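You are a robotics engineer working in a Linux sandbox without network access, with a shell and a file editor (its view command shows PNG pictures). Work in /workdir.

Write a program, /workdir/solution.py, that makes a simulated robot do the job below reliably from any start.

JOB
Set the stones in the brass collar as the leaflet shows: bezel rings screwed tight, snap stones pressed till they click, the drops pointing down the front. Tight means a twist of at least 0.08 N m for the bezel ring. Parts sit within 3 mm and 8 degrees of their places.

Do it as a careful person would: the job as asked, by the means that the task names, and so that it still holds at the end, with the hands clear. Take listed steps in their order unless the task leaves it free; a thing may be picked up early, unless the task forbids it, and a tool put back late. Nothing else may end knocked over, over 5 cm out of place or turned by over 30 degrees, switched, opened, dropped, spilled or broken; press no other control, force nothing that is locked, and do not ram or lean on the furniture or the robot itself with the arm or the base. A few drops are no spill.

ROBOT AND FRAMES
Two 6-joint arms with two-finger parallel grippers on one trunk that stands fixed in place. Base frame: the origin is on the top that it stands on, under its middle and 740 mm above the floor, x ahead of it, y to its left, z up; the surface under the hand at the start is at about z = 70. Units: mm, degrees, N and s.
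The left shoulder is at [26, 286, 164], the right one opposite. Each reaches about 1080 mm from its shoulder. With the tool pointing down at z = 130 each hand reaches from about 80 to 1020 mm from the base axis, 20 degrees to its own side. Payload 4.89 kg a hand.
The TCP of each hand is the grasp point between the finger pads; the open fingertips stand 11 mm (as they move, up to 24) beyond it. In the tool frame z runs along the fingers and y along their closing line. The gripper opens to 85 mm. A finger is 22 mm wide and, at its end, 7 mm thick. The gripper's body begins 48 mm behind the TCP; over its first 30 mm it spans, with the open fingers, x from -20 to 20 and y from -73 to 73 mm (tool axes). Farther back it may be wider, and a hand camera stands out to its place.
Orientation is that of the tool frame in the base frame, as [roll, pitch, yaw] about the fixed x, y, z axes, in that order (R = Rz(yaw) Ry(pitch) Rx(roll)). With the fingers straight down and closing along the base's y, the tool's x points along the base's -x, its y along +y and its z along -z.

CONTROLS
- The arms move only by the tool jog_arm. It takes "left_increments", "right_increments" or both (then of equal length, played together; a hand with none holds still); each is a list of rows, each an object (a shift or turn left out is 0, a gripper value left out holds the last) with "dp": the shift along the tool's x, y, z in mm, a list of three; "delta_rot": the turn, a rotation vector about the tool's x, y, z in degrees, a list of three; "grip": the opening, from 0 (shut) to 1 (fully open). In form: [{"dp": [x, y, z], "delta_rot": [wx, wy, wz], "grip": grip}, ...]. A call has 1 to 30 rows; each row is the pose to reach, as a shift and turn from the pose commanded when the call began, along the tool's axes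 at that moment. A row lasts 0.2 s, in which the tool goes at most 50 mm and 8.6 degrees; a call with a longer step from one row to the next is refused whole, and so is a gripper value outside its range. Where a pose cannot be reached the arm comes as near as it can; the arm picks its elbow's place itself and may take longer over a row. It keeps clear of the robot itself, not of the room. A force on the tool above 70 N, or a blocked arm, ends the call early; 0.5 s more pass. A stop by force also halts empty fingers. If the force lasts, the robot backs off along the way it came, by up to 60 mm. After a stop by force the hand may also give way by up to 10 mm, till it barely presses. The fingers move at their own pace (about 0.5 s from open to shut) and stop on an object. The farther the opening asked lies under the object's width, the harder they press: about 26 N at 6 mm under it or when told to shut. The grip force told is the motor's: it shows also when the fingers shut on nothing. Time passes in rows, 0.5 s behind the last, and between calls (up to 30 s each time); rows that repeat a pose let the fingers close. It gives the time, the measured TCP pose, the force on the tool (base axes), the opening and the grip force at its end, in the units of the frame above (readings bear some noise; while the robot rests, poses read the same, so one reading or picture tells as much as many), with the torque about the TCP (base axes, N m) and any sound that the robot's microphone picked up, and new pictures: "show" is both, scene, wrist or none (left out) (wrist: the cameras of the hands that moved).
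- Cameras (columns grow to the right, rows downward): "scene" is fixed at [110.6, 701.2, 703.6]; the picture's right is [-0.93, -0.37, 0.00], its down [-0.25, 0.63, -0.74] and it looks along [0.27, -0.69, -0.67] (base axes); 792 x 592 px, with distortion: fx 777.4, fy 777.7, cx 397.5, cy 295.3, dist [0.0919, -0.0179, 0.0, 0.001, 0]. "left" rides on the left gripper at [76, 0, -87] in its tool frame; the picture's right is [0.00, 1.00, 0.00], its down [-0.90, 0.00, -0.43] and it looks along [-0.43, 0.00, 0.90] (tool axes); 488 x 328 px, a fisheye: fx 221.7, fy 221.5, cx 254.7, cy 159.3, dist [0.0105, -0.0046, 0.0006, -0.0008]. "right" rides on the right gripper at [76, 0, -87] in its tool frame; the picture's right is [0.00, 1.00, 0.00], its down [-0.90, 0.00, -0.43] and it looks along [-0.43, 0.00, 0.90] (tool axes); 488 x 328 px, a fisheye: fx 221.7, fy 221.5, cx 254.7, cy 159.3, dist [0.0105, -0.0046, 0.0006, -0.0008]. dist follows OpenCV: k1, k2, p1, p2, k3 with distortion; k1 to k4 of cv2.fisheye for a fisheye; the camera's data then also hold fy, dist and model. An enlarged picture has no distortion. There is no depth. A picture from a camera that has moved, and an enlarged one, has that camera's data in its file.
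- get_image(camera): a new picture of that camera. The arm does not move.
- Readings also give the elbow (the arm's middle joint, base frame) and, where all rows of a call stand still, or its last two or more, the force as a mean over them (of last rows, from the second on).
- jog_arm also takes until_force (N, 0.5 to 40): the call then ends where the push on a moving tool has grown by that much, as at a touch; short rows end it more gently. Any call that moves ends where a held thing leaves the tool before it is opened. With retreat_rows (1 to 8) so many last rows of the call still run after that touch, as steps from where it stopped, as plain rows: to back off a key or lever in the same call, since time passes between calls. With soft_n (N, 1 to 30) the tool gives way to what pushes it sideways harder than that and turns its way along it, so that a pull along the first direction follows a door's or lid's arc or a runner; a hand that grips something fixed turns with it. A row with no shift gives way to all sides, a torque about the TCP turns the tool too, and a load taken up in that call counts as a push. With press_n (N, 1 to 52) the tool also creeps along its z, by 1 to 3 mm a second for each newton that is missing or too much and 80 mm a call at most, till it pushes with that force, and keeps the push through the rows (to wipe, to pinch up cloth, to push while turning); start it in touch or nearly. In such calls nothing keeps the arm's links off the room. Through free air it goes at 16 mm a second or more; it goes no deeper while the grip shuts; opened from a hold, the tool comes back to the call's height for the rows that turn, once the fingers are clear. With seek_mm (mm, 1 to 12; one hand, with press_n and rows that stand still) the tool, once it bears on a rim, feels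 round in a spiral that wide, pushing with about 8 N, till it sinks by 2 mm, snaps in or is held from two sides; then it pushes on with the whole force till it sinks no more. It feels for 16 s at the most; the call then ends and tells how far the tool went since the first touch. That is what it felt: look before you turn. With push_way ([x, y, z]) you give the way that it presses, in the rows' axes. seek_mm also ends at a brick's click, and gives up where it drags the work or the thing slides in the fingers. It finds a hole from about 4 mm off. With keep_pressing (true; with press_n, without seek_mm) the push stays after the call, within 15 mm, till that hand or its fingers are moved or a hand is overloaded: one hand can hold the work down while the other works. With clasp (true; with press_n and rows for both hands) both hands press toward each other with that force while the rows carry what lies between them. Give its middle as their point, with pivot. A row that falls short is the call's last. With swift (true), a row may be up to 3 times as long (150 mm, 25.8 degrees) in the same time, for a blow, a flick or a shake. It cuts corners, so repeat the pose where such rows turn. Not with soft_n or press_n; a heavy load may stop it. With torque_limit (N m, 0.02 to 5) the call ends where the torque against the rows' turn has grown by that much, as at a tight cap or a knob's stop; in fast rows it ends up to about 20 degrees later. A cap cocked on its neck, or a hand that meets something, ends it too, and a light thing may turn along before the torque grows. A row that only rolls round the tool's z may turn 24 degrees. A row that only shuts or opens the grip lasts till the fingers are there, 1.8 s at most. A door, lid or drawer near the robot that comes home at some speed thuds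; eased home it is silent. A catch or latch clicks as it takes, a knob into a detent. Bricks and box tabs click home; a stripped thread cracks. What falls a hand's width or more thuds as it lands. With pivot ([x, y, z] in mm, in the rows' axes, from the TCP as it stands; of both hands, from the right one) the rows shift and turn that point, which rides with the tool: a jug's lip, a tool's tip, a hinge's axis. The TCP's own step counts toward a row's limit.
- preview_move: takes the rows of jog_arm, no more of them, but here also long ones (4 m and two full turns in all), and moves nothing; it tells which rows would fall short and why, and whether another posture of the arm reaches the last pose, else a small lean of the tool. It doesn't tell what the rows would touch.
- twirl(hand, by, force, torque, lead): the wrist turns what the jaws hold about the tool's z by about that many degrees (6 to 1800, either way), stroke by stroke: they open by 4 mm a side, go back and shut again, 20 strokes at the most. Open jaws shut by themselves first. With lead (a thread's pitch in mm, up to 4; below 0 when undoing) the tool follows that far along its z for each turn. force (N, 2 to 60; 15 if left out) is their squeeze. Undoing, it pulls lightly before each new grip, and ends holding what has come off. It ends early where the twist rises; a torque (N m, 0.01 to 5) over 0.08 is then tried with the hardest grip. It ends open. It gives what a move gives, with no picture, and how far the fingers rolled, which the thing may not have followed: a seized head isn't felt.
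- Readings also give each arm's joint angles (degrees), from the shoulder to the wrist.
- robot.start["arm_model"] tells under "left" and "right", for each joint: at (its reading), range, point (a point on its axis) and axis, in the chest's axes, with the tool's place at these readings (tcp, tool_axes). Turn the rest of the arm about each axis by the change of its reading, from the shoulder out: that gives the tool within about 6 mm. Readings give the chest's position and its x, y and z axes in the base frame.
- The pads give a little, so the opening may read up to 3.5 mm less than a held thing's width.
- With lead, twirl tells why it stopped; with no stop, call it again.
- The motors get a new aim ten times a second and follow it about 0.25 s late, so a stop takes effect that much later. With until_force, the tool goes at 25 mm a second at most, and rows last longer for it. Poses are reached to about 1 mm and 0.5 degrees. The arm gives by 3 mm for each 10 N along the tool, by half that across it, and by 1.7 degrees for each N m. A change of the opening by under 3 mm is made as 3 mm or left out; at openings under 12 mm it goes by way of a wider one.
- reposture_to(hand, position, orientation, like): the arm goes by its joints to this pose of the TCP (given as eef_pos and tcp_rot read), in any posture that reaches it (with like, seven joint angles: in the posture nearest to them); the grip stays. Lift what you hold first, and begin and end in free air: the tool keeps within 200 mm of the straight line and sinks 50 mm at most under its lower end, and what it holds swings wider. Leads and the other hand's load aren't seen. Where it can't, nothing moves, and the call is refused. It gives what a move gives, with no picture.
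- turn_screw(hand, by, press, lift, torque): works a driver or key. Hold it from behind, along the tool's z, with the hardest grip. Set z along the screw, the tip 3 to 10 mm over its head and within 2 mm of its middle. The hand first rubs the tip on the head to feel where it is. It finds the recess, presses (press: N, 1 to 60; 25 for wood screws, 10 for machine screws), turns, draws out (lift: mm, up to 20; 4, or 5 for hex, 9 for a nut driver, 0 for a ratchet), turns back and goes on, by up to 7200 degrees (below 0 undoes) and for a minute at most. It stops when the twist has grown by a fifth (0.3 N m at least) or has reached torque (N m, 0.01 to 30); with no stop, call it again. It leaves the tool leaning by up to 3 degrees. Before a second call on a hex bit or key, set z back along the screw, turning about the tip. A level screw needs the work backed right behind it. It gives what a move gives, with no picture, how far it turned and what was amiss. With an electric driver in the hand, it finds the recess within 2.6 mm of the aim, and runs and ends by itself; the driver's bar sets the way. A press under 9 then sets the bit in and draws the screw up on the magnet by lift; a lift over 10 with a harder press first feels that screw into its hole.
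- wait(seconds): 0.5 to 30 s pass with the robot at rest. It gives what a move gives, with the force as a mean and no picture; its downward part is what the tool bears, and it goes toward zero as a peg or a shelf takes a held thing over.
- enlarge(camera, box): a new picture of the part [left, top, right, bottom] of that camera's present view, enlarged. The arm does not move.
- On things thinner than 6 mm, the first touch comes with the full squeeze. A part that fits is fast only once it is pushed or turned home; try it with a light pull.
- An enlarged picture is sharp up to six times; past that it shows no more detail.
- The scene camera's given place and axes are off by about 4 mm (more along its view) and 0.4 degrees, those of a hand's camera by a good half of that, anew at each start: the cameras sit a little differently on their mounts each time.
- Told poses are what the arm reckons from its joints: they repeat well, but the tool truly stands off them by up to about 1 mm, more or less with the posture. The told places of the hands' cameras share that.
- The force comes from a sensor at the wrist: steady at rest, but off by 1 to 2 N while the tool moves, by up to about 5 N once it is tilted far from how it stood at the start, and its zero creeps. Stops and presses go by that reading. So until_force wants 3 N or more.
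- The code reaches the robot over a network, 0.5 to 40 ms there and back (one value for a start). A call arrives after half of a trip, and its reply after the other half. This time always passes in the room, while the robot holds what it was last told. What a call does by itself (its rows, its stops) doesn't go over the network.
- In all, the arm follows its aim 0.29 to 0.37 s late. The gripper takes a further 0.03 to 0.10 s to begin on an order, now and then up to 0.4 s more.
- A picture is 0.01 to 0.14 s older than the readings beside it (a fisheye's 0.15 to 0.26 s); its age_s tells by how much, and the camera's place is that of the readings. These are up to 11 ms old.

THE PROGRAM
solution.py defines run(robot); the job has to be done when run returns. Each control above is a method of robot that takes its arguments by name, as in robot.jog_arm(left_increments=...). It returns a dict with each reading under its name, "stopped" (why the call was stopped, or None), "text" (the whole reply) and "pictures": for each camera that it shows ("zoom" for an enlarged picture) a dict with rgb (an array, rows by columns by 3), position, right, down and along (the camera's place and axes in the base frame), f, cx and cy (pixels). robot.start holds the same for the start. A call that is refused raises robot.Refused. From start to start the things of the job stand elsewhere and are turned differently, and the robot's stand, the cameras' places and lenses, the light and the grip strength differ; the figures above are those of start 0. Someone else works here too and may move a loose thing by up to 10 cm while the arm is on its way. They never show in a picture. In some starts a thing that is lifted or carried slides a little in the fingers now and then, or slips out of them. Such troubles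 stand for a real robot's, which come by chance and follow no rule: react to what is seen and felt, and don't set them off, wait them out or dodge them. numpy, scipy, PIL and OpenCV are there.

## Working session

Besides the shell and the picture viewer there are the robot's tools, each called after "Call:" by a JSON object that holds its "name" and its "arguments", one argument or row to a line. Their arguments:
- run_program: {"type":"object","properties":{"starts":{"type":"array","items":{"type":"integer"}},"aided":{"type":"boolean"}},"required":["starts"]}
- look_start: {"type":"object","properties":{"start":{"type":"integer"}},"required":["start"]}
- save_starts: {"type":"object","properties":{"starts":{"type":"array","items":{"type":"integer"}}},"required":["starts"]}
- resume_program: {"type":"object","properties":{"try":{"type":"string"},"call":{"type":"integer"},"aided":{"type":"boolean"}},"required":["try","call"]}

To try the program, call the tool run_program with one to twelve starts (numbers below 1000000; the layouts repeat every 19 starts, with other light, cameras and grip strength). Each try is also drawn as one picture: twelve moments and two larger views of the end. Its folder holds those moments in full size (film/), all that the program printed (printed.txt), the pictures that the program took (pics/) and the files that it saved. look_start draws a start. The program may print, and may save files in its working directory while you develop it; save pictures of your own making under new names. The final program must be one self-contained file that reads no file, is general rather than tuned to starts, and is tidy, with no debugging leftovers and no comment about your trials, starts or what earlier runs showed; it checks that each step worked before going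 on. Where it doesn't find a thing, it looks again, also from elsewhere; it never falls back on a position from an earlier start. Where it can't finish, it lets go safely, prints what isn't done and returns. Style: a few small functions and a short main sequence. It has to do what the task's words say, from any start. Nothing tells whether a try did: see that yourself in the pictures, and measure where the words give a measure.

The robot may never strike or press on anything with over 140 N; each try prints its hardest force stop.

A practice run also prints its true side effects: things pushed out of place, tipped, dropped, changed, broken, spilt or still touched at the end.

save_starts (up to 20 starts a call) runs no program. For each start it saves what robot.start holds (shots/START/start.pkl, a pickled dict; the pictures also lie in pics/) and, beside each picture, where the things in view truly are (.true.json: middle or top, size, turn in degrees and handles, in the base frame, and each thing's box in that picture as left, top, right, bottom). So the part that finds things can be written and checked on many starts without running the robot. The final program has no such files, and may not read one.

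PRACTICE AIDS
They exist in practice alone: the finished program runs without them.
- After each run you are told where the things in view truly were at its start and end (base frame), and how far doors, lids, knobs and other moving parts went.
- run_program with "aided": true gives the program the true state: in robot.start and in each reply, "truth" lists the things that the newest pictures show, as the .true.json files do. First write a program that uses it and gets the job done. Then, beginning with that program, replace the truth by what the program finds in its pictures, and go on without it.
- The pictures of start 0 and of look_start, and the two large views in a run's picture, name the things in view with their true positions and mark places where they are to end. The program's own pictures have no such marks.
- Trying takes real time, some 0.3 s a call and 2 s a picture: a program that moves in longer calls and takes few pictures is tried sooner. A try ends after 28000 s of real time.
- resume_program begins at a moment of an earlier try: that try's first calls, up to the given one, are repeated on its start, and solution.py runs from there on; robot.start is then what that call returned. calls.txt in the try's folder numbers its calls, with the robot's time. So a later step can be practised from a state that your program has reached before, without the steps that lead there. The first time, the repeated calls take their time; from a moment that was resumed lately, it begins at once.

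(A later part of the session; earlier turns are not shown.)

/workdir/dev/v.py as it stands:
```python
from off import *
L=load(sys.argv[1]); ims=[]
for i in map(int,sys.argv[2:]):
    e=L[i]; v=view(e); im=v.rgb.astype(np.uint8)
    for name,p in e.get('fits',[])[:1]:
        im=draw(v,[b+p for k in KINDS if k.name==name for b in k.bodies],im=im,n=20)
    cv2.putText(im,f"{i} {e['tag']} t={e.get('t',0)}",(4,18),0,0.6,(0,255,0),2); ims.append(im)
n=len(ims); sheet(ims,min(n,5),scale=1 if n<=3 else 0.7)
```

Call:
{"name": "run_program", "arguments": {
  "starts": [140,141,142,143,144,145,146,147,148,149,150,151]
}}

```text
start 140: the program ran to its end; ended at 745 s after 579 calls; force stops 0; side effects: none; picture: runs/022_start140/film.png
truly, at the start (base frame, mm): turquoise stone middle [319.0, 171.0, 12.0], turned -109.0 degrees; lapis stone middle [404.0, 248.0, 12.0], turned -109.0 degrees; turquoise stone middle [335.0, 218.0, 12.0], turned -109.0 degrees; bezel ring middle [458.0, 234.0, 11.0], turned -109.0 degrees; bezel ring middle [440.0, 182.0, 11.0], turned -109.0 degrees; bezel ring middle [422.0, 130.0, 11.0], turned -109.0 degrees; pink drop snap stone middle [214.0, -247.0, 10.0], turned -85.0 degrees; pink drop snap stone middle [218.0, -297.0, 10.0], turned -85.0 degrees; red snap stone middle [225.0, -347.0, 10.0], turned -85.0 degrees; red snap stone middle [302.0, -240.0, 10.0], turned -85.0 degrees; pearl snap stone middle [306.0, -290.0, 10.0], turned -85.0 degrees; pearl snap stone middle [310.0, -340.0, 10.0], turned -85.0 degrees; leaflet middle [635.0, -46.0, 203.0], turned -90.0 degrees; stone tray middle [387.0, 200.0, 5.0], turned -109.0 degrees; amethyst stone middle [371.0, 153.0, 12.0], turned -109.0 degrees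; jade stone middle [352.0, 266.0, 12.0], turned -109.0 degrees
truly, at the end (base frame, mm): turquoise stone middle [269.0, -107.0, 32.0], turned -110.0 degrees; lapis stone middle [250.0, -50.0, 31.0], turned -165.0 degrees; turquoise stone middle [269.0, 6.0, 32.0], turned -113.0 degrees; bezel ring middle [374.0, -51.0, 35.0], turned 29.0 degrees; bezel ring middle [440.0, 182.0, 11.0], turned -109.0 degrees; bezel ring middle [422.0, 130.0, 11.0], turned -109.0 degrees; pink drop snap stone middle [214.0, -247.0, 10.0], turned -85.0 degrees; pink drop snap stone middle [218.0, -297.0, 10.0], turned -85.0 degrees; red snap stone middle [225.0, -347.0, 10.0], turned -85.0 degrees; red snap stone middle [302.0, -240.0, 10.0], turned -85.0 degrees; pearl snap stone middle [306.0, -290.0, 10.0], turned -85.0 degrees; pearl snap stone middle [310.0, -340.0, 10.0], turned -85.0 degrees
115 middle lapis stone: stopped in row 4 (left hand): the held thing left the tool; the commanded pose is now the measured one
193 middle lapis stone: none is to be seen within reach
273 middle lapis stone: none is to be seen within reach
479 middle bezel ring: its stone is no longer in the cup
534 middle bezel ring: its stone is no longer in the cup
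596 middle bezel ring: its stone is no longer in the cup
661 middle bezel ring: its stone is no longer in the cup
727 middle bezel ring: its stone is no longer in the cup
740 Stopped: giving up on the middle lapis stone
745 Not done: middle lapis stone
745 Not done: middle bezel ring
745 Not done: left bezel ring
745 Not done: right bezel ring
745 Not done: left pink drop
745 Not done: right pink drop
745 Not done: left red stone
745 Not done: right red stone
745 Not done: left pearl
745 Not done: right pearl
sim 745 s, real 725 s, 130 pictures

start 141: the program ran to its end; ended at 964 s after 720 calls; force stops 0; side effects: none; picture: runs/022_start141/film.png
truly, at the start (base frame, mm): turquoise stone middle [208.0, 183.0, 12.0], turned -96.0 degrees; lapis stone middle [273.0, 277.0, 12.0], turned -96.0 degrees; turquoise stone middle [213.0, 233.0, 12.0], turned -96.0 degrees; bezel ring middle [329.0, 276.0, 11.0], turned -96.0 degrees; bezel ring middle [323.0, 222.0, 11.0], turned -96.0 degrees; bezel ring middle [318.0, 167.0, 11.0], turned -96.0 degrees; pink drop snap stone middle [258.0, -268.0, 10.0], turned -126.0 degrees; pink drop snap stone middle [229.0, -309.0, 10.0], turned -126.0 degrees; red snap stone middle [203.0, -351.0, 10.0], turned -126.0 degrees; red snap stone middle [330.0, -320.0, 10.0], turned -126.0 degrees; pearl snap stone middle [301.0, -361.0, 10.0], turned -126.0 degrees; pearl snap stone middle [271.0, -401.0, 10.0], turned -126.0 degrees; leaflet middle [633.0, 4.0, 203.0], turned -91.0 degrees; setting tray middle [264.0, -334.0, 5.0], turned -126.0 degrees; leaflet middle [873.0, -50.0, 203.0], turned 90.0 degrees; stone tray middle [268.0, 227.0, 5.0], turned -96.0 degrees
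truly, at the end (base frame, mm): turquoise stone middle [267.0, -105.0, 32.0], turned -92.0 degrees; lapis stone middle [251.0, -48.0, 32.0], turned -90.0 degrees; turquoise stone middle [271.0, 8.0, 32.0], turned -93.0 degrees; bezel ring middle [250.0, -48.0, 31.0], turned -96.0 degrees; bezel ring middle [270.0, 8.0, 31.0], turned -100.0 degrees; bezel ring middle [267.0, -105.0, 31.0], turned -98.0 degrees; pink drop snap stone middle [228.0, -13.0, 30.0], turned -92.0 degrees; pink drop snap stone middle [226.0, -81.0, 30.0], turned -92.0 degrees; red snap stone middle [301.0, -125.0, 30.0], turned -83.0 degrees; red snap stone middle [305.0, 26.0, 30.0], turned -127.0 degrees; pearl snap stone middle [334.0, 26.0, 30.0], turned 142.0 degrees; pearl snap stone middle [329.0, -127.0, 30.0], turned 143.0 degrees
sim 964 s, real 1079 s, 114 pictures

start 142: the program ran to its end; ended at 982 s after 735 calls; force stops 0; side effects: none; picture: runs/022_start142/film.png
truly, at the start (base frame, mm): turquoise stone middle [202.0, 297.0, 12.0], turned -103.0 degrees; lapis stone middle [278.0, 382.0, 12.0], turned -103.0 degrees; turquoise stone middle [213.0, 345.0, 12.0], turned -103.0 degrees; bezel ring middle [333.0, 374.0, 11.0], turned -103.0 degrees; bezel ring middle [321.0, 320.0, 11.0], turned -103.0 degrees; bezel ring middle [309.0, 267.0, 11.0], turned -103.0 degrees; pink drop snap stone middle [122.0, -183.0, 10.0], turned -81.0 degrees; pink drop snap stone middle [129.0, -232.0, 10.0], turned -81.0 degrees; red snap stone middle [141.0, -281.0, 10.0], turned -81.0 degrees; red snap stone middle [210.0, -169.0, 10.0], turned -81.0 degrees; pearl snap stone middle [217.0, -219.0, 10.0], turned -81.0 degrees; pearl snap stone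 middle [225.0, -268.0, 10.0], turned -81.0 degrees; leaflet middle [637.0, 97.0, 203.0], turned -90.0 degrees; leaflet middle [873.0, 50.0, 203.0], turned 90.0 degrees; brass collar middle [310.0, 50.0, 25.0], turned -90.0 degrees; stone tray middle [266.0, 333.0, 5.0], turned -103.0 degrees
truly, at the end (base frame, mm): turquoise stone middle [269.0, 107.0, 32.0], turned -106.0 degrees; lapis stone middle [248.0, 51.0, 32.0], turned -106.0 degrees; turquoise stone middle [264.0, -6.0, 32.0], turned -151.0 degrees; bezel ring middle [264.0, -5.0, 31.0], turned -106.0 degrees; bezel ring middle [269.0, 107.0, 31.0], turned -106.0 degrees; bezel ring middle [248.0, 52.0, 31.0], turned -105.0 degrees; red snap stone middle [297.0, -26.0, 30.0], turned -39.0 degrees; pearl snap stone middle [326.0, -29.0, 30.0], turned -174.0 degrees
sim 982 s, real 1132 s, 115 pictures

start 143: the program ran to its end; ended at 1110 s after 791 calls; force stops 0; side effects: none; picture: runs/022_start143/film.png
truly, at the start (base frame, mm): turquoise stone middle [257.0, 180.0, 12.0], turned -100.0 degrees; lapis stone middle [329.0, 269.0, 12.0], turned -100.0 degrees; turquoise stone middle [266.0, 229.0, 12.0], turned -100.0 degrees; bezel ring middle [385.0, 264.0, 11.0], turned -100.0 degrees; bezel ring middle [375.0, 210.0, 11.0], turned -100.0 degrees; bezel ring middle [366.0, 156.0, 11.0], turned -100.0 degrees; pink drop snap stone middle [231.0, -255.0, 10.0], turned -103.0 degrees; pink drop snap stone middle [220.0, -304.0, 10.0], turned -103.0 degrees; red snap stone middle [212.0, -354.0, 10.0], turned -103.0 degrees; red snap stone middle [317.0, -275.0, 10.0], turned -103.0 degrees; pearl snap stone middle [306.0, -324.0, 10.0], turned -103.0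 degrees; pearl snap stone middle [295.0, -372.0, 10.0], turned -103.0 degrees; leaflet middle [638.0, -11.0, 203.0], turned -91.0 degrees; amethyst stone middle [311.0, 170.0, 12.0], turned -100.0 degrees; stone tray middle [320.0, 220.0, 5.0], turned -100.0 degrees; jade stone middle [275.0, 278.0, 12.0], turned -100.0 degrees
truly, at the end (base frame, mm): turquoise stone middle [267.0, -105.0, 32.0], turned -105.0 degrees; lapis stone middle [250.0, -48.0, 32.0], turned -102.0 degrees; turquoise stone middle [270.0, 7.0, 32.0], turned -95.0 degrees; bezel ring middle [250.0, -49.0, 31.0], turned -102.0 degrees; bezel ring middle [271.0, 7.0, 31.0], turned -110.0 degrees; bezel ring middle [267.0, -106.0, 31.0], turned -102.0 degrees; pink drop snap stone middle [228.0, -13.0, 30.0], turned -95.0 degrees; pink drop snap stone middle [226.0, -82.0, 30.0], turned -92.0 degrees; red snap stone middle [300.0, -126.0, 30.0], turned -61.0 degrees; red snap stone middle [305.0, 25.0, 30.0], turned -104.0 degrees; pearl snap stone middle [334.0, 25.0, 30.0], turned 166.0 degrees; pearl snap stone middle [329.0, -128.0, 30.0], turned 166.0 degrees
631 left pink drop: it does not lie on its seat
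770 right pink drop: it points the wrong way in the fingers
sim 1110 s, real 1230 s, 133 pictures

start 144: the program ran to its end; ended at 21 s after 18 calls; force stops 0; side effects: none; picture: runs/022_start144/film.png
truly, at the start (base frame, mm): turquoise stone middle [152.0, 134.0, 12.0], turned -103.0 degrees; lapis stone middle [228.0, 219.0, 12.0], turned -103.0 degrees; turquoise stone middle [164.0, 183.0, 12.0], turned -103.0 degrees; bezel ring middle [284.0, 211.0, 11.0], turned -103.0 degrees; bezel ring middle [272.0, 158.0, 11.0], turned -103.0 degrees; bezel ring middle [259.0, 104.0, 11.0], turned -103.0 degrees; pink drop snap stone middle [218.0, -319.0, 10.0], turned -102.0 degrees; pink drop snap stone middle [208.0, -367.0, 10.0], turned -102.0 degrees; red snap stone middle [201.0, -417.0, 10.0], turned -102.0 degrees; red snap stone middle [305.0, -337.0, 10.0], turned -102.0 degrees; pearl snap stone middle [295.0, -386.0, 10.0], turned -102.0 degrees; pearl snap stone middle [284.0, -435.0, 10.0], turned -102.0 degrees; leaflet middle [542.0, -100.0, 203.0], turned -90.0 degrees; leaflet middle [773.0, -100.0, 203.0], turned 90.0 degrees; amethyst stone middle [206.0, 121.0, 12.0], turned -103.0 degrees; brass collar middle [210.0, -100.0, 25.0], turned -90.0 degrees
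truly, at the end (base frame, mm): turquoise stone middle [152.0, 134.0, 12.0], turned -103.0 degrees; lapis stone middle [228.0, 219.0, 12.0], turned -103.0 degrees; turquoise stone middle [164.0, 183.0, 12.0], turned -103.0 degrees; bezel ring middle [284.0, 211.0, 11.0], turned -103.0 degrees; bezel ring middle [272.0, 158.0, 11.0], turned -103.0 degrees; bezel ring middle [259.0, 104.0, 11.0], turned -103.0 degrees; pink drop snap stone middle [218.0, -319.0, 10.0], turned -102.0 degrees; pink drop snap stone middle [208.0, -367.0, 10.0], turned -102.0 degrees; red snap stone middle [201.0, -417.0, 10.0], turned -102.0 degrees; red snap stone middle [305.0, -337.0, 10.0], turned -102.0 degrees; pearl snap stone middle [295.0, -386.0, 10.0], turned -102.0 degrees; pearl snap stone middle [284.0, -435.0, 10.0], turned -102.0 degrees; setting tray middle [251.0, -377.0, 5.0], turned -102.0 degrees
18 Stopped: the collar is not to be seen
21 Not done: middle lapis stone
21 Not done: left turquoise stone
21 Not done: right turquoise stone
21 Not done: middle bezel ring
21 Not done: left bezel ring
21 Not done: right bezel ring
21 Not done: left pink drop
21 Not done: right pink drop
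21 Not done: left red stone
21 Not done: right red stone
21 Not done: left pearl
21 Not done: right pearl
sim 21 s, real 28 s, 4 pictures

start 145: the program ran to its end; ended at 962 s after 672 calls; force stops 0; side effects: none; picture: runs/022_start145/film.png
truly, at the start (base frame, mm): turquoise stone middle [253.0, 198.0, 12.0], turned -80.0 degrees; lapis stone middle [290.0, 306.0, 12.0], turned -80.0 degrees; turquoise stone middle [244.0, 247.0, 12.0], turned -80.0 degrees; bezel ring middle [344.0, 320.0, 11.0], turned -80.0 degrees; bezel ring middle [354.0, 266.0, 11.0], turned -80.0 degrees; bezel ring middle [363.0, 212.0, 11.0], turned -80.0 degrees; pink drop snap stone middle [242.0, -204.0, 10.0], turned -87.0 degrees; pink drop snap stone middle [244.0, -254.0, 10.0], turned -87.0 degrees; red snap stone middle [251.0, -303.0, 10.0], turned -87.0 degrees; red snap stone middle [331.0, -199.0, 10.0], turned -87.0 degrees; pearl snap stone middle [333.0, -249.0, 10.0], turned -87.0 degrees; pearl snap stone middle [336.0, -299.0, 10.0], turned -87.0 degrees; leaflet middle [642.0, 0.0, 203.0], turned -90.0 degrees; amethyst stone middle [307.0, 207.0, 12.0], turned -80.0 degrees; stone tray middle [299.0, 257.0, 5.0], turned -80.0 degrees; setting tray middle [288.0, -251.0, 5.0], turned -87.0 degrees
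truly, at the end (base frame, mm): turquoise stone middle [269.0, 58.0, 32.0], turned -83.0 degrees; lapis stone middle [249.0, 3.0, 32.0], turned -83.0 degrees; turquoise stone middle [264.0, -54.0, 32.0], turned -81.0 degrees; bezel ring middle [269.0, 58.0, 31.0], turned -82.0 degrees; bezel ring middle [248.0, 3.0, 31.0], turned -83.0 degrees; bezel ring middle [264.0, -55.0, 31.0], turned -83.0 degrees; pink drop snap stone middle [223.0, -30.0, 30.0], turned -93.0 degrees; pink drop snap stone middle [226.0, 38.0, 30.0], turned -92.0 degrees; red snap stone middle [297.0, -75.0, 30.0], turned -90.0 degrees; red snap stone middle [304.0, 75.0, 30.0], turned -134.0 degrees; pearl snap stone middle [325.0, -78.0, 30.0], turned 179.0 degrees; pearl snap stone middle [333.0, 75.0, 30.0], turned 180.0 degrees
698 left red stone: the hand did not get where it was sent
sim 962 s, real 1050 s, 118 pictures

start 146: the program ran to its end; ended at 928 s after 622 calls; force stops 0; side effects: none; picture: runs/022_start146/film.png
truly, at the start (base frame, mm): turquoise stone middle [274.0, 113.0, 12.0], turned -54.0 degrees; lapis stone middle [260.0, 227.0, 12.0], turned -54.0 degrees; turquoise stone middle [245.0, 154.0, 12.0], turned -54.0 degrees; bezel ring middle [302.0, 264.0, 11.0], turned -54.0 degrees; bezel ring middle [335.0, 219.0, 11.0], turned -54.0 degrees; bezel ring middle [367.0, 175.0, 11.0], turned -54.0 degrees; pink drop snap stone middle [364.0, -310.0, 10.0], turned -102.0 degrees; pink drop snap stone middle [354.0, -359.0, 10.0], turned -102.0 degrees; red snap stone middle [347.0, -409.0, 10.0], turned -102.0 degrees; red snap stone middle [451.0, -328.0, 10.0], turned -102.0 degrees; pearl snap stone middle [441.0, -377.0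, 10.0], turned -102.0 degrees; pearl snap stone middle [430.0, -426.0, 10.0], turned -102.0 degrees; leaflet middle [637.0, -134.0, 203.0], turned -89.0 degrees; setting tray middle [397.0, -368.0, 5.0], turned -102.0 degrees; amethyst stone middle [319.0, 146.0, 12.0], turned -54.0 degrees; leaflet middle [873.0, -100.0, 203.0], turned 90.0 degrees
truly, at the end (base frame, mm): turquoise stone middle [267.0, -154.0, 32.0], turned -53.0 degrees; lapis stone middle [251.0, -97.0, 32.0], turned -47.0 degrees; turquoise stone middle [272.0, -42.0, 32.0], turned -52.0 degrees; bezel ring middle [251.0, -97.0, 31.0], turned -57.0 degrees; bezel ring middle [272.0, -42.0, 31.0], turned -55.0 degrees; bezel ring middle [266.0, -154.0, 31.0], turned -57.0 degrees; pink drop snap stone middle [229.0, -62.0, 30.0], turned -93.0 degrees; pink drop snap stone middle [225.0, -130.0, 30.0], turned -92.0 degrees; red snap stone middle [299.0, -175.0, 30.0], turned -96.0 degrees; red snap stone middle [307.0, -24.0, 30.0], turned -105.0 degrees; pearl snap stone middle [336.0, -25.0, 30.0], turned 166.0 degrees; pearl snap stone middle [328.0, -178.0, 30.0], turned 166.0 degrees
sim 928 s, real 1018 s, 115 pictures

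start 147: the program ran to its end; ended at 1077 s after 849 calls; force stops 0; side effects: none; picture: runs/022_start147/film.png
truly, at the start (base frame, mm): turquoise stone middle [203.0, 213.0, 12.0], turned -107.0 degrees; lapis stone middle [285.0, 292.0, 12.0], turned -107.0 degrees; turquoise stone middle [218.0, 261.0, 12.0], turned -107.0 degrees; bezel ring middle [340.0, 281.0, 11.0], turned -107.0 degrees; bezel ring middle [324.0, 228.0, 11.0], turned -107.0 degrees; bezel ring middle [307.0, 176.0, 11.0], turned -107.0 degrees; pink drop snap stone middle [232.0, -264.0, 10.0], turned -120.0 degrees; pink drop snap stone middle [207.0, -307.0, 10.0], turned -120.0 degrees; red snap stone middle [186.0, -352.0, 10.0], turned -120.0 degrees; red snap stone middle [309.0, -308.0, 10.0], turned -120.0 degrees; pearl snap stone middle [284.0, -351.0, 10.0], turned -120.0 degrees; pearl snap stone middle [259.0, -395.0, 10.0], turned -120.0 degrees; leaflet middle [642.0, -50.0, 203.0], turned -90.0 degrees; amethyst stone middle [255.0, 197.0, 12.0], turned -107.0 degrees; leaflet middle [873.0, -50.0, 203.0], turned 90.0 degrees; stone tray middle [270.0, 245.0, 5.0], turned -107.0 degrees
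truly, at the end (base frame, mm): turquoise stone middle [264.0, -105.0, 32.0], turned -113.0 degrees; lapis stone middle [249.0, -47.0, 32.0], turned -109.0 degrees; turquoise stone middle [269.0, 8.0, 32.0], turned -111.0 degrees; bezel ring middle [249.0, -47.0, 31.0], turned -60.0 degrees; bezel ring middle [269.0, 8.0, 31.0], turned -110.0 degrees; bezel ring middle [264.0, -105.0, 31.0], turned -107.0 degrees; pink drop snap stone middle [226.0, -12.0, 30.0], turned -94.0 degrees; red snap stone middle [298.0, -125.0, 30.0], turned 12.0 degrees; red snap stone middle [305.0, 25.0, 30.0], turned -123.0 degrees; pearl snap stone middle [326.0, -128.0, 30.0], turned 148.0 degrees; pearl snap stone middle [333.0, 25.0, 30.0], turned 104.0 degrees
254 middle bezel ring: stopped in row 3 (left hand): the held thing left the tool; the commanded pose is now the measured one
892 left pearl: the hand did not get where it was sent
921 left pearl: the hand did not get where it was sent
sim 1077 s, real 1204 s, 124 pictures

start 148: the program ran to its end; ended at 970 s after 677 calls; force stops 0; side effects: none; picture: runs/022_start148/film.png
truly, at the start (base frame, mm): turquoise stone middle [194.0, 123.0, 12.0], turned -63.0 degrees; lapis stone middle [199.0, 237.0, 12.0], turned -63.0 degrees; turquoise stone middle [172.0, 167.0, 12.0], turned -63.0 degrees; bezel ring middle [247.0, 266.0, 11.0], turned -63.0 degrees; bezel ring middle [271.0, 217.0, 11.0], turned -63.0 degrees; bezel ring middle [296.0, 168.0, 11.0], turned -63.0 degrees; pink drop snap stone middle [310.0, -330.0, 10.0], turned -109.0 degrees; pink drop snap stone middle [294.0, -377.0, 10.0], turned -109.0 degrees; red snap stone middle [281.0, -425.0, 10.0], turned -109.0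 degrees; red snap stone middle [394.0, -358.0, 10.0], turned -109.0 degrees; pearl snap stone middle [378.0, -406.0, 10.0], turned -109.0 degrees; pearl snap stone middle [362.0, -453.0, 10.0], turned -109.0 degrees; leaflet middle [642.0, -100.0, 203.0], turned -90.0 degrees; setting tray middle [336.0, -391.0, 5.0], turned -109.0 degrees; leaflet middle [873.0, -100.0, 203.0], turned 90.0 degrees; brass collar middle [310.0, -100.0, 25.0], turned -90.0 degrees
truly, at the end (base frame, mm): turquoise stone middle [264.0, -154.0, 32.0], turned -67.0 degrees; lapis stone middle [248.0, -97.0, 32.0], turned -66.0 degrees; bezel ring middle [248.0, -97.0, 31.0], turned -66.0 degrees; bezel ring middle [269.0, -42.0, 31.0], turned -66.0 degrees; bezel ring middle [264.0, -155.0, 31.0], turned -71.0 degrees; pink drop snap stone middle [226.0, -62.0, 30.0], turned -91.0 degrees; pink drop snap stone middle [223.0, -131.0, 30.0], turned -92.0 degrees; red snap stone middle [297.0, -175.0, 30.0], turned -112.0 degrees; red snap stone middle [304.0, -25.0, 30.0], turned -112.0 degrees; pearl snap stone middle [333.0, -25.0, 30.0], turned 158.0 degrees; pearl snap stone middle [326.0, -178.0, 30.0], turned 158.0 degrees
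sim 970 s, real 1070 s, 113 pictures

start 149: the program ran to its end; ended at 1055 s after 752 calls; force stops 0; side effects: none; picture: runs/022_start149/film.png
truly, at the start (base frame, mm): turquoise stone middle [128.0, 121.0, 12.0], turned -76.0 degrees; lapis stone middle [157.0, 231.0, 12.0], turned -76.0 degrees; turquoise stone middle [116.0, 169.0, 12.0], turned -76.0 degrees; bezel ring middle [211.0, 249.0, 11.0], turned -76.0 degrees; bezel ring middle [224.0, 196.0, 11.0], turned -76.0 degrees; bezel ring middle [237.0, 143.0, 11.0], turned -76.0 degrees; pink drop snap stone middle [218.0, -264.0, 10.0], turned -80.0 degrees; pink drop snap stone middle [227.0, -314.0, 10.0], turned -80.0 degrees; red snap stone middle [240.0, -362.0, 10.0], turned -80.0 degrees; red snap stone middle [306.0, -249.0, 10.0], turned -80.0 degrees; pearl snap stone middle [315.0, -298.0, 10.0], turned -80.0 degrees; pearl snap stone middle [323.0, -347.0, 10.0], turned -80.0 degrees; leaflet middle [633.0, -85.0, 203.0], turned -90.0 degrees; leaflet middle [873.0, -50.0, 203.0], turned 90.0 degrees; setting tray middle [270.0, -306.0, 5.0], turned -80.0 degrees; brass collar middle [310.0, -50.0, 25.0], turned -90.0 degrees
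truly, at the end (base frame, mm): turquoise stone middle [268.0, -105.0, 32.0], turned -70.0 degrees; lapis stone middle [252.0, -48.0, 32.0], turned -78.0 degrees; turquoise stone middle [272.0, 8.0, 32.0], turned -79.0 degrees; bezel ring middle [252.0, -48.0, 31.0], turned -78.0 degrees; bezel ring middle [272.0, 8.0, 31.0], turned -78.0 degrees; bezel ring middle [268.0, -105.0, 31.0], turned -119.0 degrees; pink drop snap stone middle [227.0, -81.0, 30.0], turned -93.0 degrees; pink drop snap stone middle [229.0, -12.0, 30.0], turned -95.0 degrees; red snap stone middle [301.0, -125.0, 30.0], turned -82.0 degrees; red snap stone middle [307.0, 26.0, 30.0], turned -83.0 degrees; pearl snap stone middle [336.0, 26.0, 30.0], turned -175.0 degrees; pearl snap stone middle [330.0, -127.0, 30.0], turned -173.0 degrees
496 right bezel ring: the fingers did not close on it
sim 1055 s, real 1177 s, 123 pictures

start 150: the program ran to its end; ended at 1251 s after 766 calls; force stops 0; side effects: none; picture: runs/022_start150/film.png
truly, at the start (base frame, mm): turquoise stone middle [192.0, 260.0, 12.0], turned -99.0 degrees; lapis stone middle [261.0, 351.0, 12.0], turned -99.0 degrees; turquoise stone middle [199.0, 309.0, 12.0], turned -99.0 degrees; bezel ring middle [317.0, 347.0, 11.0], turned -99.0 degrees; bezel ring middle [309.0, 293.0, 11.0], turned -99.0 degrees; bezel ring middle [301.0, 239.0, 11.0], turned -99.0 degrees; pink drop snap stone middle [157.0, -143.0, 10.0], turned -115.0 degrees; pink drop snap stone middle [136.0, -189.0, 10.0], turned -115.0 degrees; red snap stone middle [119.0, -235.0, 10.0], turned -115.0 degrees; red snap stone middle [238.0, -180.0, 10.0], turned -115.0 degrees; pearl snap stone middle [217.0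, -226.0, 10.0], turned -115.0 degrees; pearl snap stone middle [196.0, -271.0, 10.0], turned -115.0 degrees; leaflet middle [638.0, 59.0, 203.0], turned -91.0 degrees; leaflet middle [873.0, 50.0, 203.0], turned 90.0 degrees; brass collar middle [310.0, 50.0, 25.0], turned -90.0 degrees
truly, at the end (base frame, mm): turquoise stone middle [265.0, -4.0, 32.0], turned -98.0 degrees; lapis stone middle [249.0, 53.0, 32.0], turned -100.0 degrees; turquoise stone middle [270.0, 109.0, 32.0], turned -94.0 degrees; bezel ring middle [265.0, -4.0, 31.0], turned -101.0 degrees; bezel ring middle [249.0, 53.0, 31.0], turned -101.0 degrees; bezel ring middle [270.0, 109.0, 31.0], turned -100.0 degrees; pink drop snap stone middle [224.0, 20.0, 30.0], turned -89.0 degrees; pink drop snap stone middle [227.0, 89.0, 30.0], turned -94.0 degrees; red snap stone middle [298.0, -25.0, 30.0], turned -73.0 degrees; red snap stone middle [305.0, 126.0, 30.0], turned -117.0 degrees; pearl snap stone middle [334.0, 126.0, 30.0], turned 152.0 degrees; pearl snap stone middle [327.0, -27.0, 30.0], turned 153.0 degrees
590 right bezel ring: it does not get tight
605 right bezel ring: the fingers did not close on it
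793 right bezel ring: it does not get tight
sim 1252 s, real 1404 s, 119 pictures

start 151: the program ran to its end; ended at 1057 s after 710 calls; force stops 0; side effects: none; picture: runs/022_start151/film.png
truly, at the start (base frame, mm): turquoise stone middle [348.0, 153.0, 12.0], turned -81.0 degrees; lapis stone middle [386.0, 260.0, 12.0], turned -81.0 degrees; turquoise stone middle [340.0, 202.0, 12.0], turned -81.0 degrees; bezel ring middle [440.0, 275.0, 11.0], turned -81.0 degrees; bezel ring middle [449.0, 220.0, 11.0], turned -81.0 degrees; bezel ring middle [458.0, 166.0, 11.0], turned -81.0 degrees; pink drop snap stone middle [203.0, -295.0, 10.0], turned -77.0 degrees; pink drop snap stone middle [214.0, -343.0, 10.0], turned -77.0 degrees; red snap stone middle [229.0, -391.0, 10.0], turned -77.0 degrees; red snap stone middle [290.0, -275.0, 10.0], turned -77.0 degrees; pearl snap stone middle [301.0, -324.0, 10.0], turned -77.0 degrees; pearl snap stone middle [312.0, -372.0, 10.0], turned -77.0 degrees; leaflet middle [642.0, -50.0, 203.0], turned -90.0 degrees; amethyst stone middle [402.0, 162.0, 12.0], turned -81.0 degrees; stone tray middle [394.0, 211.0, 5.0], turned -81.0 degrees; jade stone middle [332.0, 252.0, 12.0], turned -81.0 degrees
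truly, at the end (base frame, mm): turquoise stone middle [263.0, -105.0, 32.0], turned -87.0 degrees; lapis stone middle [248.0, -47.0, 32.0], turned -82.0 degrees; turquoise stone middle [269.0, 8.0, 32.0], turned -79.0 degrees; bezel ring middle [248.0, -47.0, 31.0], turned -81.0 degrees; bezel ring middle [269.0, 8.0, 31.0], turned -80.0 degrees; bezel ring middle [264.0, -105.0, 31.0], turned -82.0 degrees; pink drop snap stone middle [226.0, -12.0, 30.0], turned -96.0 degrees; pink drop snap stone middle [223.0, -79.0, 32.0], turned -124.0 degrees; red snap stone middle [290.0, -275.0, 10.0], turned -77.0 degrees; pearl snap stone middle [301.0, -324.0, 10.0], turned -77.0 degrees; pearl snap stone middle [312.0, -372.0, 10.0], turned -77.0 degrees
564 left pink drop: the hand did not get where it was sent
700 right pink drop: it does not lie on its seat
800 right pink drop: it does not lie on its seat
842 right pink drop: stopped in row 8 (right hand): the force on the tool changed by as much as was asked; the commanded pose now lies on the row's line, as far along as the tool got
883 right pink drop: stopped in row 8 (right hand): the force on the tool changed by as much as was asked; the commanded pose now lies on the row's line, as far along as the tool got
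925 right pink drop: stopped in row 8 (right hand): the force on the tool changed by as much as was asked; the commanded pose now lies on the row's line, as far along as the tool got
966 right pink drop: stopped in row 8 (right hand): the force on the tool changed by as much as was asked; the commanded pose now lies on the row's line, as far along as the tool got
1008 right pink drop: stopped in row 8 (right hand): the force on the tool changed by as much as was asked; the commanded pose now lies on the row's line, as far along as the tool got
1049 right pink drop: stopped in row 8 (right hand): the force on the tool changed by as much as was asked; the commanded pose now lies on the row's line, as far along as the tool got
1051 Stopped: giving up on the right pink drop
1057 Not done: right pink drop
1057 Not done: left red stone
1057 Not done: right red stone
1057 Not done: left pearl
1057 Not done: right pearl
sim 1057 s, real 1102 s, 132 pictures
```

```bash
cd /workdir/runs/022_start140; grep -n "" trace.txt | sed -n 1,200p | grep -v "grip<" | cut -c1-170 | grep -v "measure lapis.*NONE" | awk 'NR>=14 && NR<=95'
```

```text
15:  99.9    part #28 measure lapis stone [397.68 239.5   24.  ] d [-4.32 -8.5 ] votes 0.57 col 1.00  
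16:  99.9    part #29 measure lapis stone [392.38 247.44  24.  ] d [-5.3   7.94] votes 0.47 col 1.00  
17:  99.9    part #28 measure lapis stone [396.37 238.01  28.  ] d [-5.63 -9.99] votes 0.52 col 1.00  
18:  99.9    part #29 measure lapis stone [390.87 246.29  28.  ] d [-5.5   8.28] votes 0.41 col 0.75  
19:  99.9 measure [404.07 248.16   4.  ]
22: 114.8    l move<go<pick_up<w [403.7 248.1  76.2] yaw 0.0 gap 0.0 F [0.3, 0.4, 0.0] stopped in row 4 (left hand): the held thing left the tool; the commanded pose is n
23: 114.8 PRINT middle lapis stone: stopped in row 4 (left hand): the held thing left the tool; the commanded pose is now the measured one
25: 118.6 locate (True, 'left', array([310.89, -50.15,   0.  ]), 30)
26: 118.6    part #31 seated lapis stone [250.48 -50.23  24.  ] d [ 0.83 -0.08] votes 0.98 col 0.00  NONE
27: 124.0    peaks #32 lapis stone [([402.0, 252.0], 1.07, 1.0)]
28: 124.0 choose_grip ('left', (np.int64(-45), np.int64(0)))
30: 132.1    part #33 measure lapis stone [404.61 253.84   4.  ] d [2.61 1.84] votes 0.96 col 1.00  
32: 132.1    part #33 measure lapis stone [406.55 254.38   0.  ] d [4.55 2.38] votes 0.94 col 1.00  
34: 132.1    part #33 measure lapis stone [395.43 251.91  21.  ] d [-6.57 -0.09] votes 0.74 col 1.00  
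36: 132.1    part #33 measure lapis stone [393.85 251.6   24.  ] d [-8.15 -0.4 ] votes 0.70 col 1.00  
38: 132.1    part #33 measure lapis stone [391.88 251.37  28.  ] d [-10.12  -0.63] votes 0.61 col 0.92  
40: 132.1 measure None
41: 136.8    peaks #35 lapis stone []
42: 147.4    peaks #36 lapis stone []
43: 157.6    peaks #37 lapis stone []
44: 161.5    peaks #38 lapis stone []
45: 165.7    peaks #39 lapis stone [([402.0, 254.0], 0.9, 1.0)]
46: 165.7 choose_grip ('left', (np.int64(-45), np.int64(0)))
48: 173.8    part #40 measure lapis stone [404.52 253.59   4.  ] d [ 2.52 -0.41] votes 0.94 col 1.00  
50: 173.8    part #40 measure lapis stone [406.41 254.09   0.  ] d [4.41 0.09] votes 0.92 col 1.00  
52: 173.8    part #40 measure lapis stone [395.43 251.93  21.  ] d [-6.57 -2.07] votes 0.72 col 1.00  
54: 173.8    part #40 measure lapis stone [393.9  251.75  24.  ] d [-8.1  -2.25] votes 0.68 col 1.00  
56: 173.8    part #40 measure lapis stone [391.74 251.12  28.  ] d [-10.26  -2.88] votes 0.58 col 0.92  
58: 173.8 measure None
59: 185.4    peaks #42 lapis stone []
60: 188.9    peaks #43 lapis stone []
61: 193.2    peaks #44 lapis stone []
62: 193.2 PRINT middle lapis stone: none is to be seen within reach
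64: 199.8 locate (True, 'right', array([310.17, -50.3 ,  -0.13]), 45)
65: 199.8    part #46 seated lapis stone [249.57 -50.12  24.  ] d [0.64 0.05] votes 1.00 col 0.00  NONE
66: 204.9    peaks #47 lapis stone []
67: 215.4    peaks #48 lapis stone []
68: 219.5    peaks #49 lapis stone [([402.0, 252.0], 1.05, 1.0)]
69: 219.5 choose_grip ('left', (np.int64(45), np.int64(0)))
71: 227.3    part #50 measure lapis stone [404.52 252.45   4.  ] d [2.52 0.45] votes 0.92 col 1.00  
72: 227.3    part #51 measure lapis stone [403.96 255.79   4.  ] d [-0.56  3.34] votes 0.96 col 0.92  
73: 227.3    part #50 measure lapis stone [406.41 252.27   0.  ] d [4.41 0.27] votes 0.90 col 1.00  
74: 227.3    part #51 measure lapis stone [405.75 257.31   0.  ] d [-0.66  5.04] votes 0.88 col 0.92  
75: 227.3    part #50 measure lapis stone [395.56 254.02  21.  ] d [-6.44  2.02] votes 0.76 col 1.00  
76: 227.3    part #51 measure lapis stone [396.76 248.78  21.  ] d [ 1.2  -5.24] votes 0.62 col 0.92  
77: 227.3    part #50 measure lapis stone [393.9  254.47  24.  ] d [-8.1   2.47] votes 0.71 col 1.00  
79: 227.3    part #50 measure lapis stone [392.01 255.15  28.  ] d [-9.99  3.15] votes 0.66 col 1.00  
81: 227.3 measure None
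82: 238.6    peaks #52 lapis stone []
83: 242.6    peaks #53 lapis stone []
84: 246.2    peaks #54 lapis stone []
85: 257.0    peaks #55 lapis stone []
86: 260.6    peaks #56 lapis stone [([402.0, 254.0], 0.93, 1.0)]
87: 260.6 choose_grip ('left', (np.int64(45), np.int64(0)))
89: 269.0    part #57 measure lapis stone [404.25 252.7    4.  ] d [ 2.25 -1.3 ] votes 0.90 col 1.00  
90: 269.0    part #58 measure lapis stone [403.63 255.44   4.  ] d [-0.62  2.74] votes 0.92 col 0.92  
91: 269.0    part #57 measure lapis stone [406.14 252.38   0.  ] d [ 4.14 -1.62] votes 0.89 col 1.00  
92: 269.0    part #58 measure lapis stone [405.3  256.98   0.  ] d [-0.84  4.6 ] votes 0.87 col 0.83  
93: 269.0    part #57 measure lapis stone [395.25 254.63  21.  ] d [-6.75  0.63] votes 0.77 col 1.00  
94: 269.0    part #58 measure lapis stone [396.49 248.41  21.  ] d [ 1.24 -6.22] votes 0.59 col 0.88  
95: 269.0    part #57 measure lapis stone [393.76 255.12  24.  ] d [-8.24  1.12] votes 0.72 col 1.00  
97: 269.0    part #57 measure lapis stone [391.83 255.66  28.  ] d [-10.17   1.66] votes 0.64 col 1.00  
99: 269.0 measure None
100: 273.2    peaks #59 lapis stone []
101: 273.2 PRINT middle lapis stone: none is to be seen within reach
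103: 280.0 locate (True, 'left', array([310.49, -50.06,   0.03]), 60)
104: 280.0    part #61 seated lapis stone [250.16 -50.03  24.  ] d [0.91 0.06] votes 0.96 col 0.00  NONE
105: 285.5    peaks #62 lapis stone [([402.0, 252.0], 1.04, 1.0)]
106: 285.5 choose_grip ('left', (np.int64(-90), np.int64(0)))
108: 294.5    part #63 measure lapis stone [403.8 251.6   4. ] d [ 1.8 -0.4] votes 0.88 col 0.83  
109: 294.5    part #64 measure lapis stone [401.88 250.24   4.  ] d [-1.92 -1.36] votes 0.80 col 0.96  
110: 294.5    part #63 measure lapis stone [405.51 250.56   0.  ] d [ 3.51 -1.44] votes 0.85 col 0.83  
111: 294.5    part #64 measure lapis stone [401.61 248.06   0.  ] d [-3.9 -2.5] votes 0.75 col 1.00  
112: 294.5    part #63 measure lapis stone [395.97 256.63  21.  ] d [-6.03  4.63] votes 0.74 col 0.75  
113: 294.5    part #64 measure lapis stone [401.63 260.19  21.  ] d [5.66 3.56] votes 0.67 col 0.88  
114: 294.5    part #63 measure lapis stone [394.75 257.53  24.  ] d [-7.25  5.53] votes 0.69 col 0.79  
115: 294.5    part #64 measure lapis stone [401.63 261.94  24.  ] d [6.88 4.4 ] votes 0.60 col 0.83  
116: 294.5    part #63 measure lapis stone [393.13 258.89  28.  ] d [-8.87  6.89] votes 0.60 col 0.75  
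117: 294.5    part #64 measure lapis stone [401.74 264.15  28.  ] d [8.6  5.26] votes 0.54 col 0.88  
118: 294.5 measure [401.88 250.24   4.  ]
121: 309.5 pick_up [ 0.29 -0.   28.4 ]
122: 313.0 locate (True, 'left', array([310.8 , -50.31,   0.01]), 65)
```

```bash
cd /workdir/dev; python v.py 022_start140 29 33 34 50 51 63 64 66 67 68; sed -n 1,22p ../runs/022_start140/trace.txt | cut -c1-200 | sed -n '1,9p;20,22p'; sed -n 119,130p ../runs/022_start140/trace.txt | cut -c1-200; sed -n '/^2[0-9] /p;/^[3-9][0-9] /p' ../runs/022_start140/calls.txt | tail -45 | head -30 | tr '\n' ';'
```

```text
  11.0 find_collar [307.98 -50.2    0.  ]
  34.8 calibrate (np.True_, array([-1.91,  0.51, -3.62, -0.02,  0.05,  0.13]), array([310.02, -50.3 ,  -0.13]))
  52.9 find_collar [305.56 -50.79   0.  ]
  76.6 calibrate (np.True_, array([-4.33, -0.67,  0.97, -0.13,  0.02,  0.15]), array([310.84, -50.05,   0.04]))
  86.9 locate (True, 'left', array([310.75, -50.29,   0.03]), 26)
  91.4    peaks #27 lapis stone [([402.0, 248.0], 1.26, 1.0)]
  91.4 choose_grip ('left', (np.int64(0), np.int64(0)))
  94.9    l grip<measure<w<fetch [299.6 279.8 329.8] yaw 0.0 gap 34.0 F [0.4, -0.1, -0.1]  off 0.5
  99.9    part #28 measure lapis stone [404.07 247.82   4.  ] d [ 2.07 -0.18] votes 0.97 col 0.92  
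 103.0    l grip<close_on<pick_up<w [401.8 248.5  76.1] yaw 0.0 gap 34.0 F [0.1, -0.1, -0.8]  off 0.5
 113.3    l grip<close_on<pick_up<w [403.9 247.4  32.8] yaw 0.0 gap 22.3 F [0.2, 0.0, 0.6]  off 0.7
 114.8    l move<go<pick_up<w [403.7 248.1  76.2] yaw 0.0 gap 0.0 F [0.3, 0.4, 0.0] stopped in row 4 (left hand): the held thing left the tool; the commanded pose is now the measured one 
 297.7    l grip<close_on<pick_up<w [402.6 252.   75.9] yaw -90.0 gap 34.0 F [-0.5, -0.1, -0.1]  off 0.6
 308.0    l grip<close_on<pick_up<w [401.8 249.9  32.4] yaw -90.0 gap 22.8 F [0.1, 0.2, 0.0]  off 0.4
 309.5 pick_up [ 0.29 -0.   28.4 ]
 313.0 locate (True, 'left', array([310.8 , -50.31,   0.01]), 65)
 313.0    part #66 check_hold lapis stone [284.71 -50.19  47.5 ] d [ 0.69 -0.09] votes 0.65 col 1.00  
 313.0 check_hold (array([-0.4 , -0.09, 28.4 ]), np.int64(0))
 325.4    l move<touch<touch<lower_onto [249.8 -50.4  53.1] yaw 0.0 gap 22.8 F [0.2, 0.4, 0.6] stopped in row 10 (left hand): TOUCH 
 325.4    DEPTH lapis stone 24.7 xy [ 0.59 -0.27]
 326.7    l grip<let_go<set_part<w [248.6 -50.1  53. ] yaw 0.0 gap 29.2 F [-0.2, 0.7, 0.0]  off 1.2
 328.1    part #67 seated lapis stone [249.99 -50.77  24.  ] d [ 0.43 -0.45] votes 0.75 col 1.00  
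 328.1 set_part DONE middle lapis stone

55 65.8 s wait;56 65.8 s enlarge;57 69.4 s jog_arm;58 70.5 s wait;59 70.5 s enlarge;60 71.7 s wait;61 71.8 s enlarge;62 73.0 s wait;63 73.0 s enlarge;64 76.6 s jog_arm;65 77.7 s wait;66 77.7 s enlarge;67 78.9 s wait;68 79.0 s enlarge;69 80.2 s wait;70 80.2 s enlarge;71 83.8 s jog_arm;72 86.9 s jog_arm;73 87.9 s wait;74 88.0 s enlarge;75 91.4 s jog_arm;76 92.5 s wait;77 92.5 s enlarge;78 93.2 s preview_move;79 94.9 s jog_arm;80 95.0 s preview_move;81 97.3 s jog_arm;82 98.3 s wait;83 98.4 s enlarge;84 99.9 s jog_arm;
```

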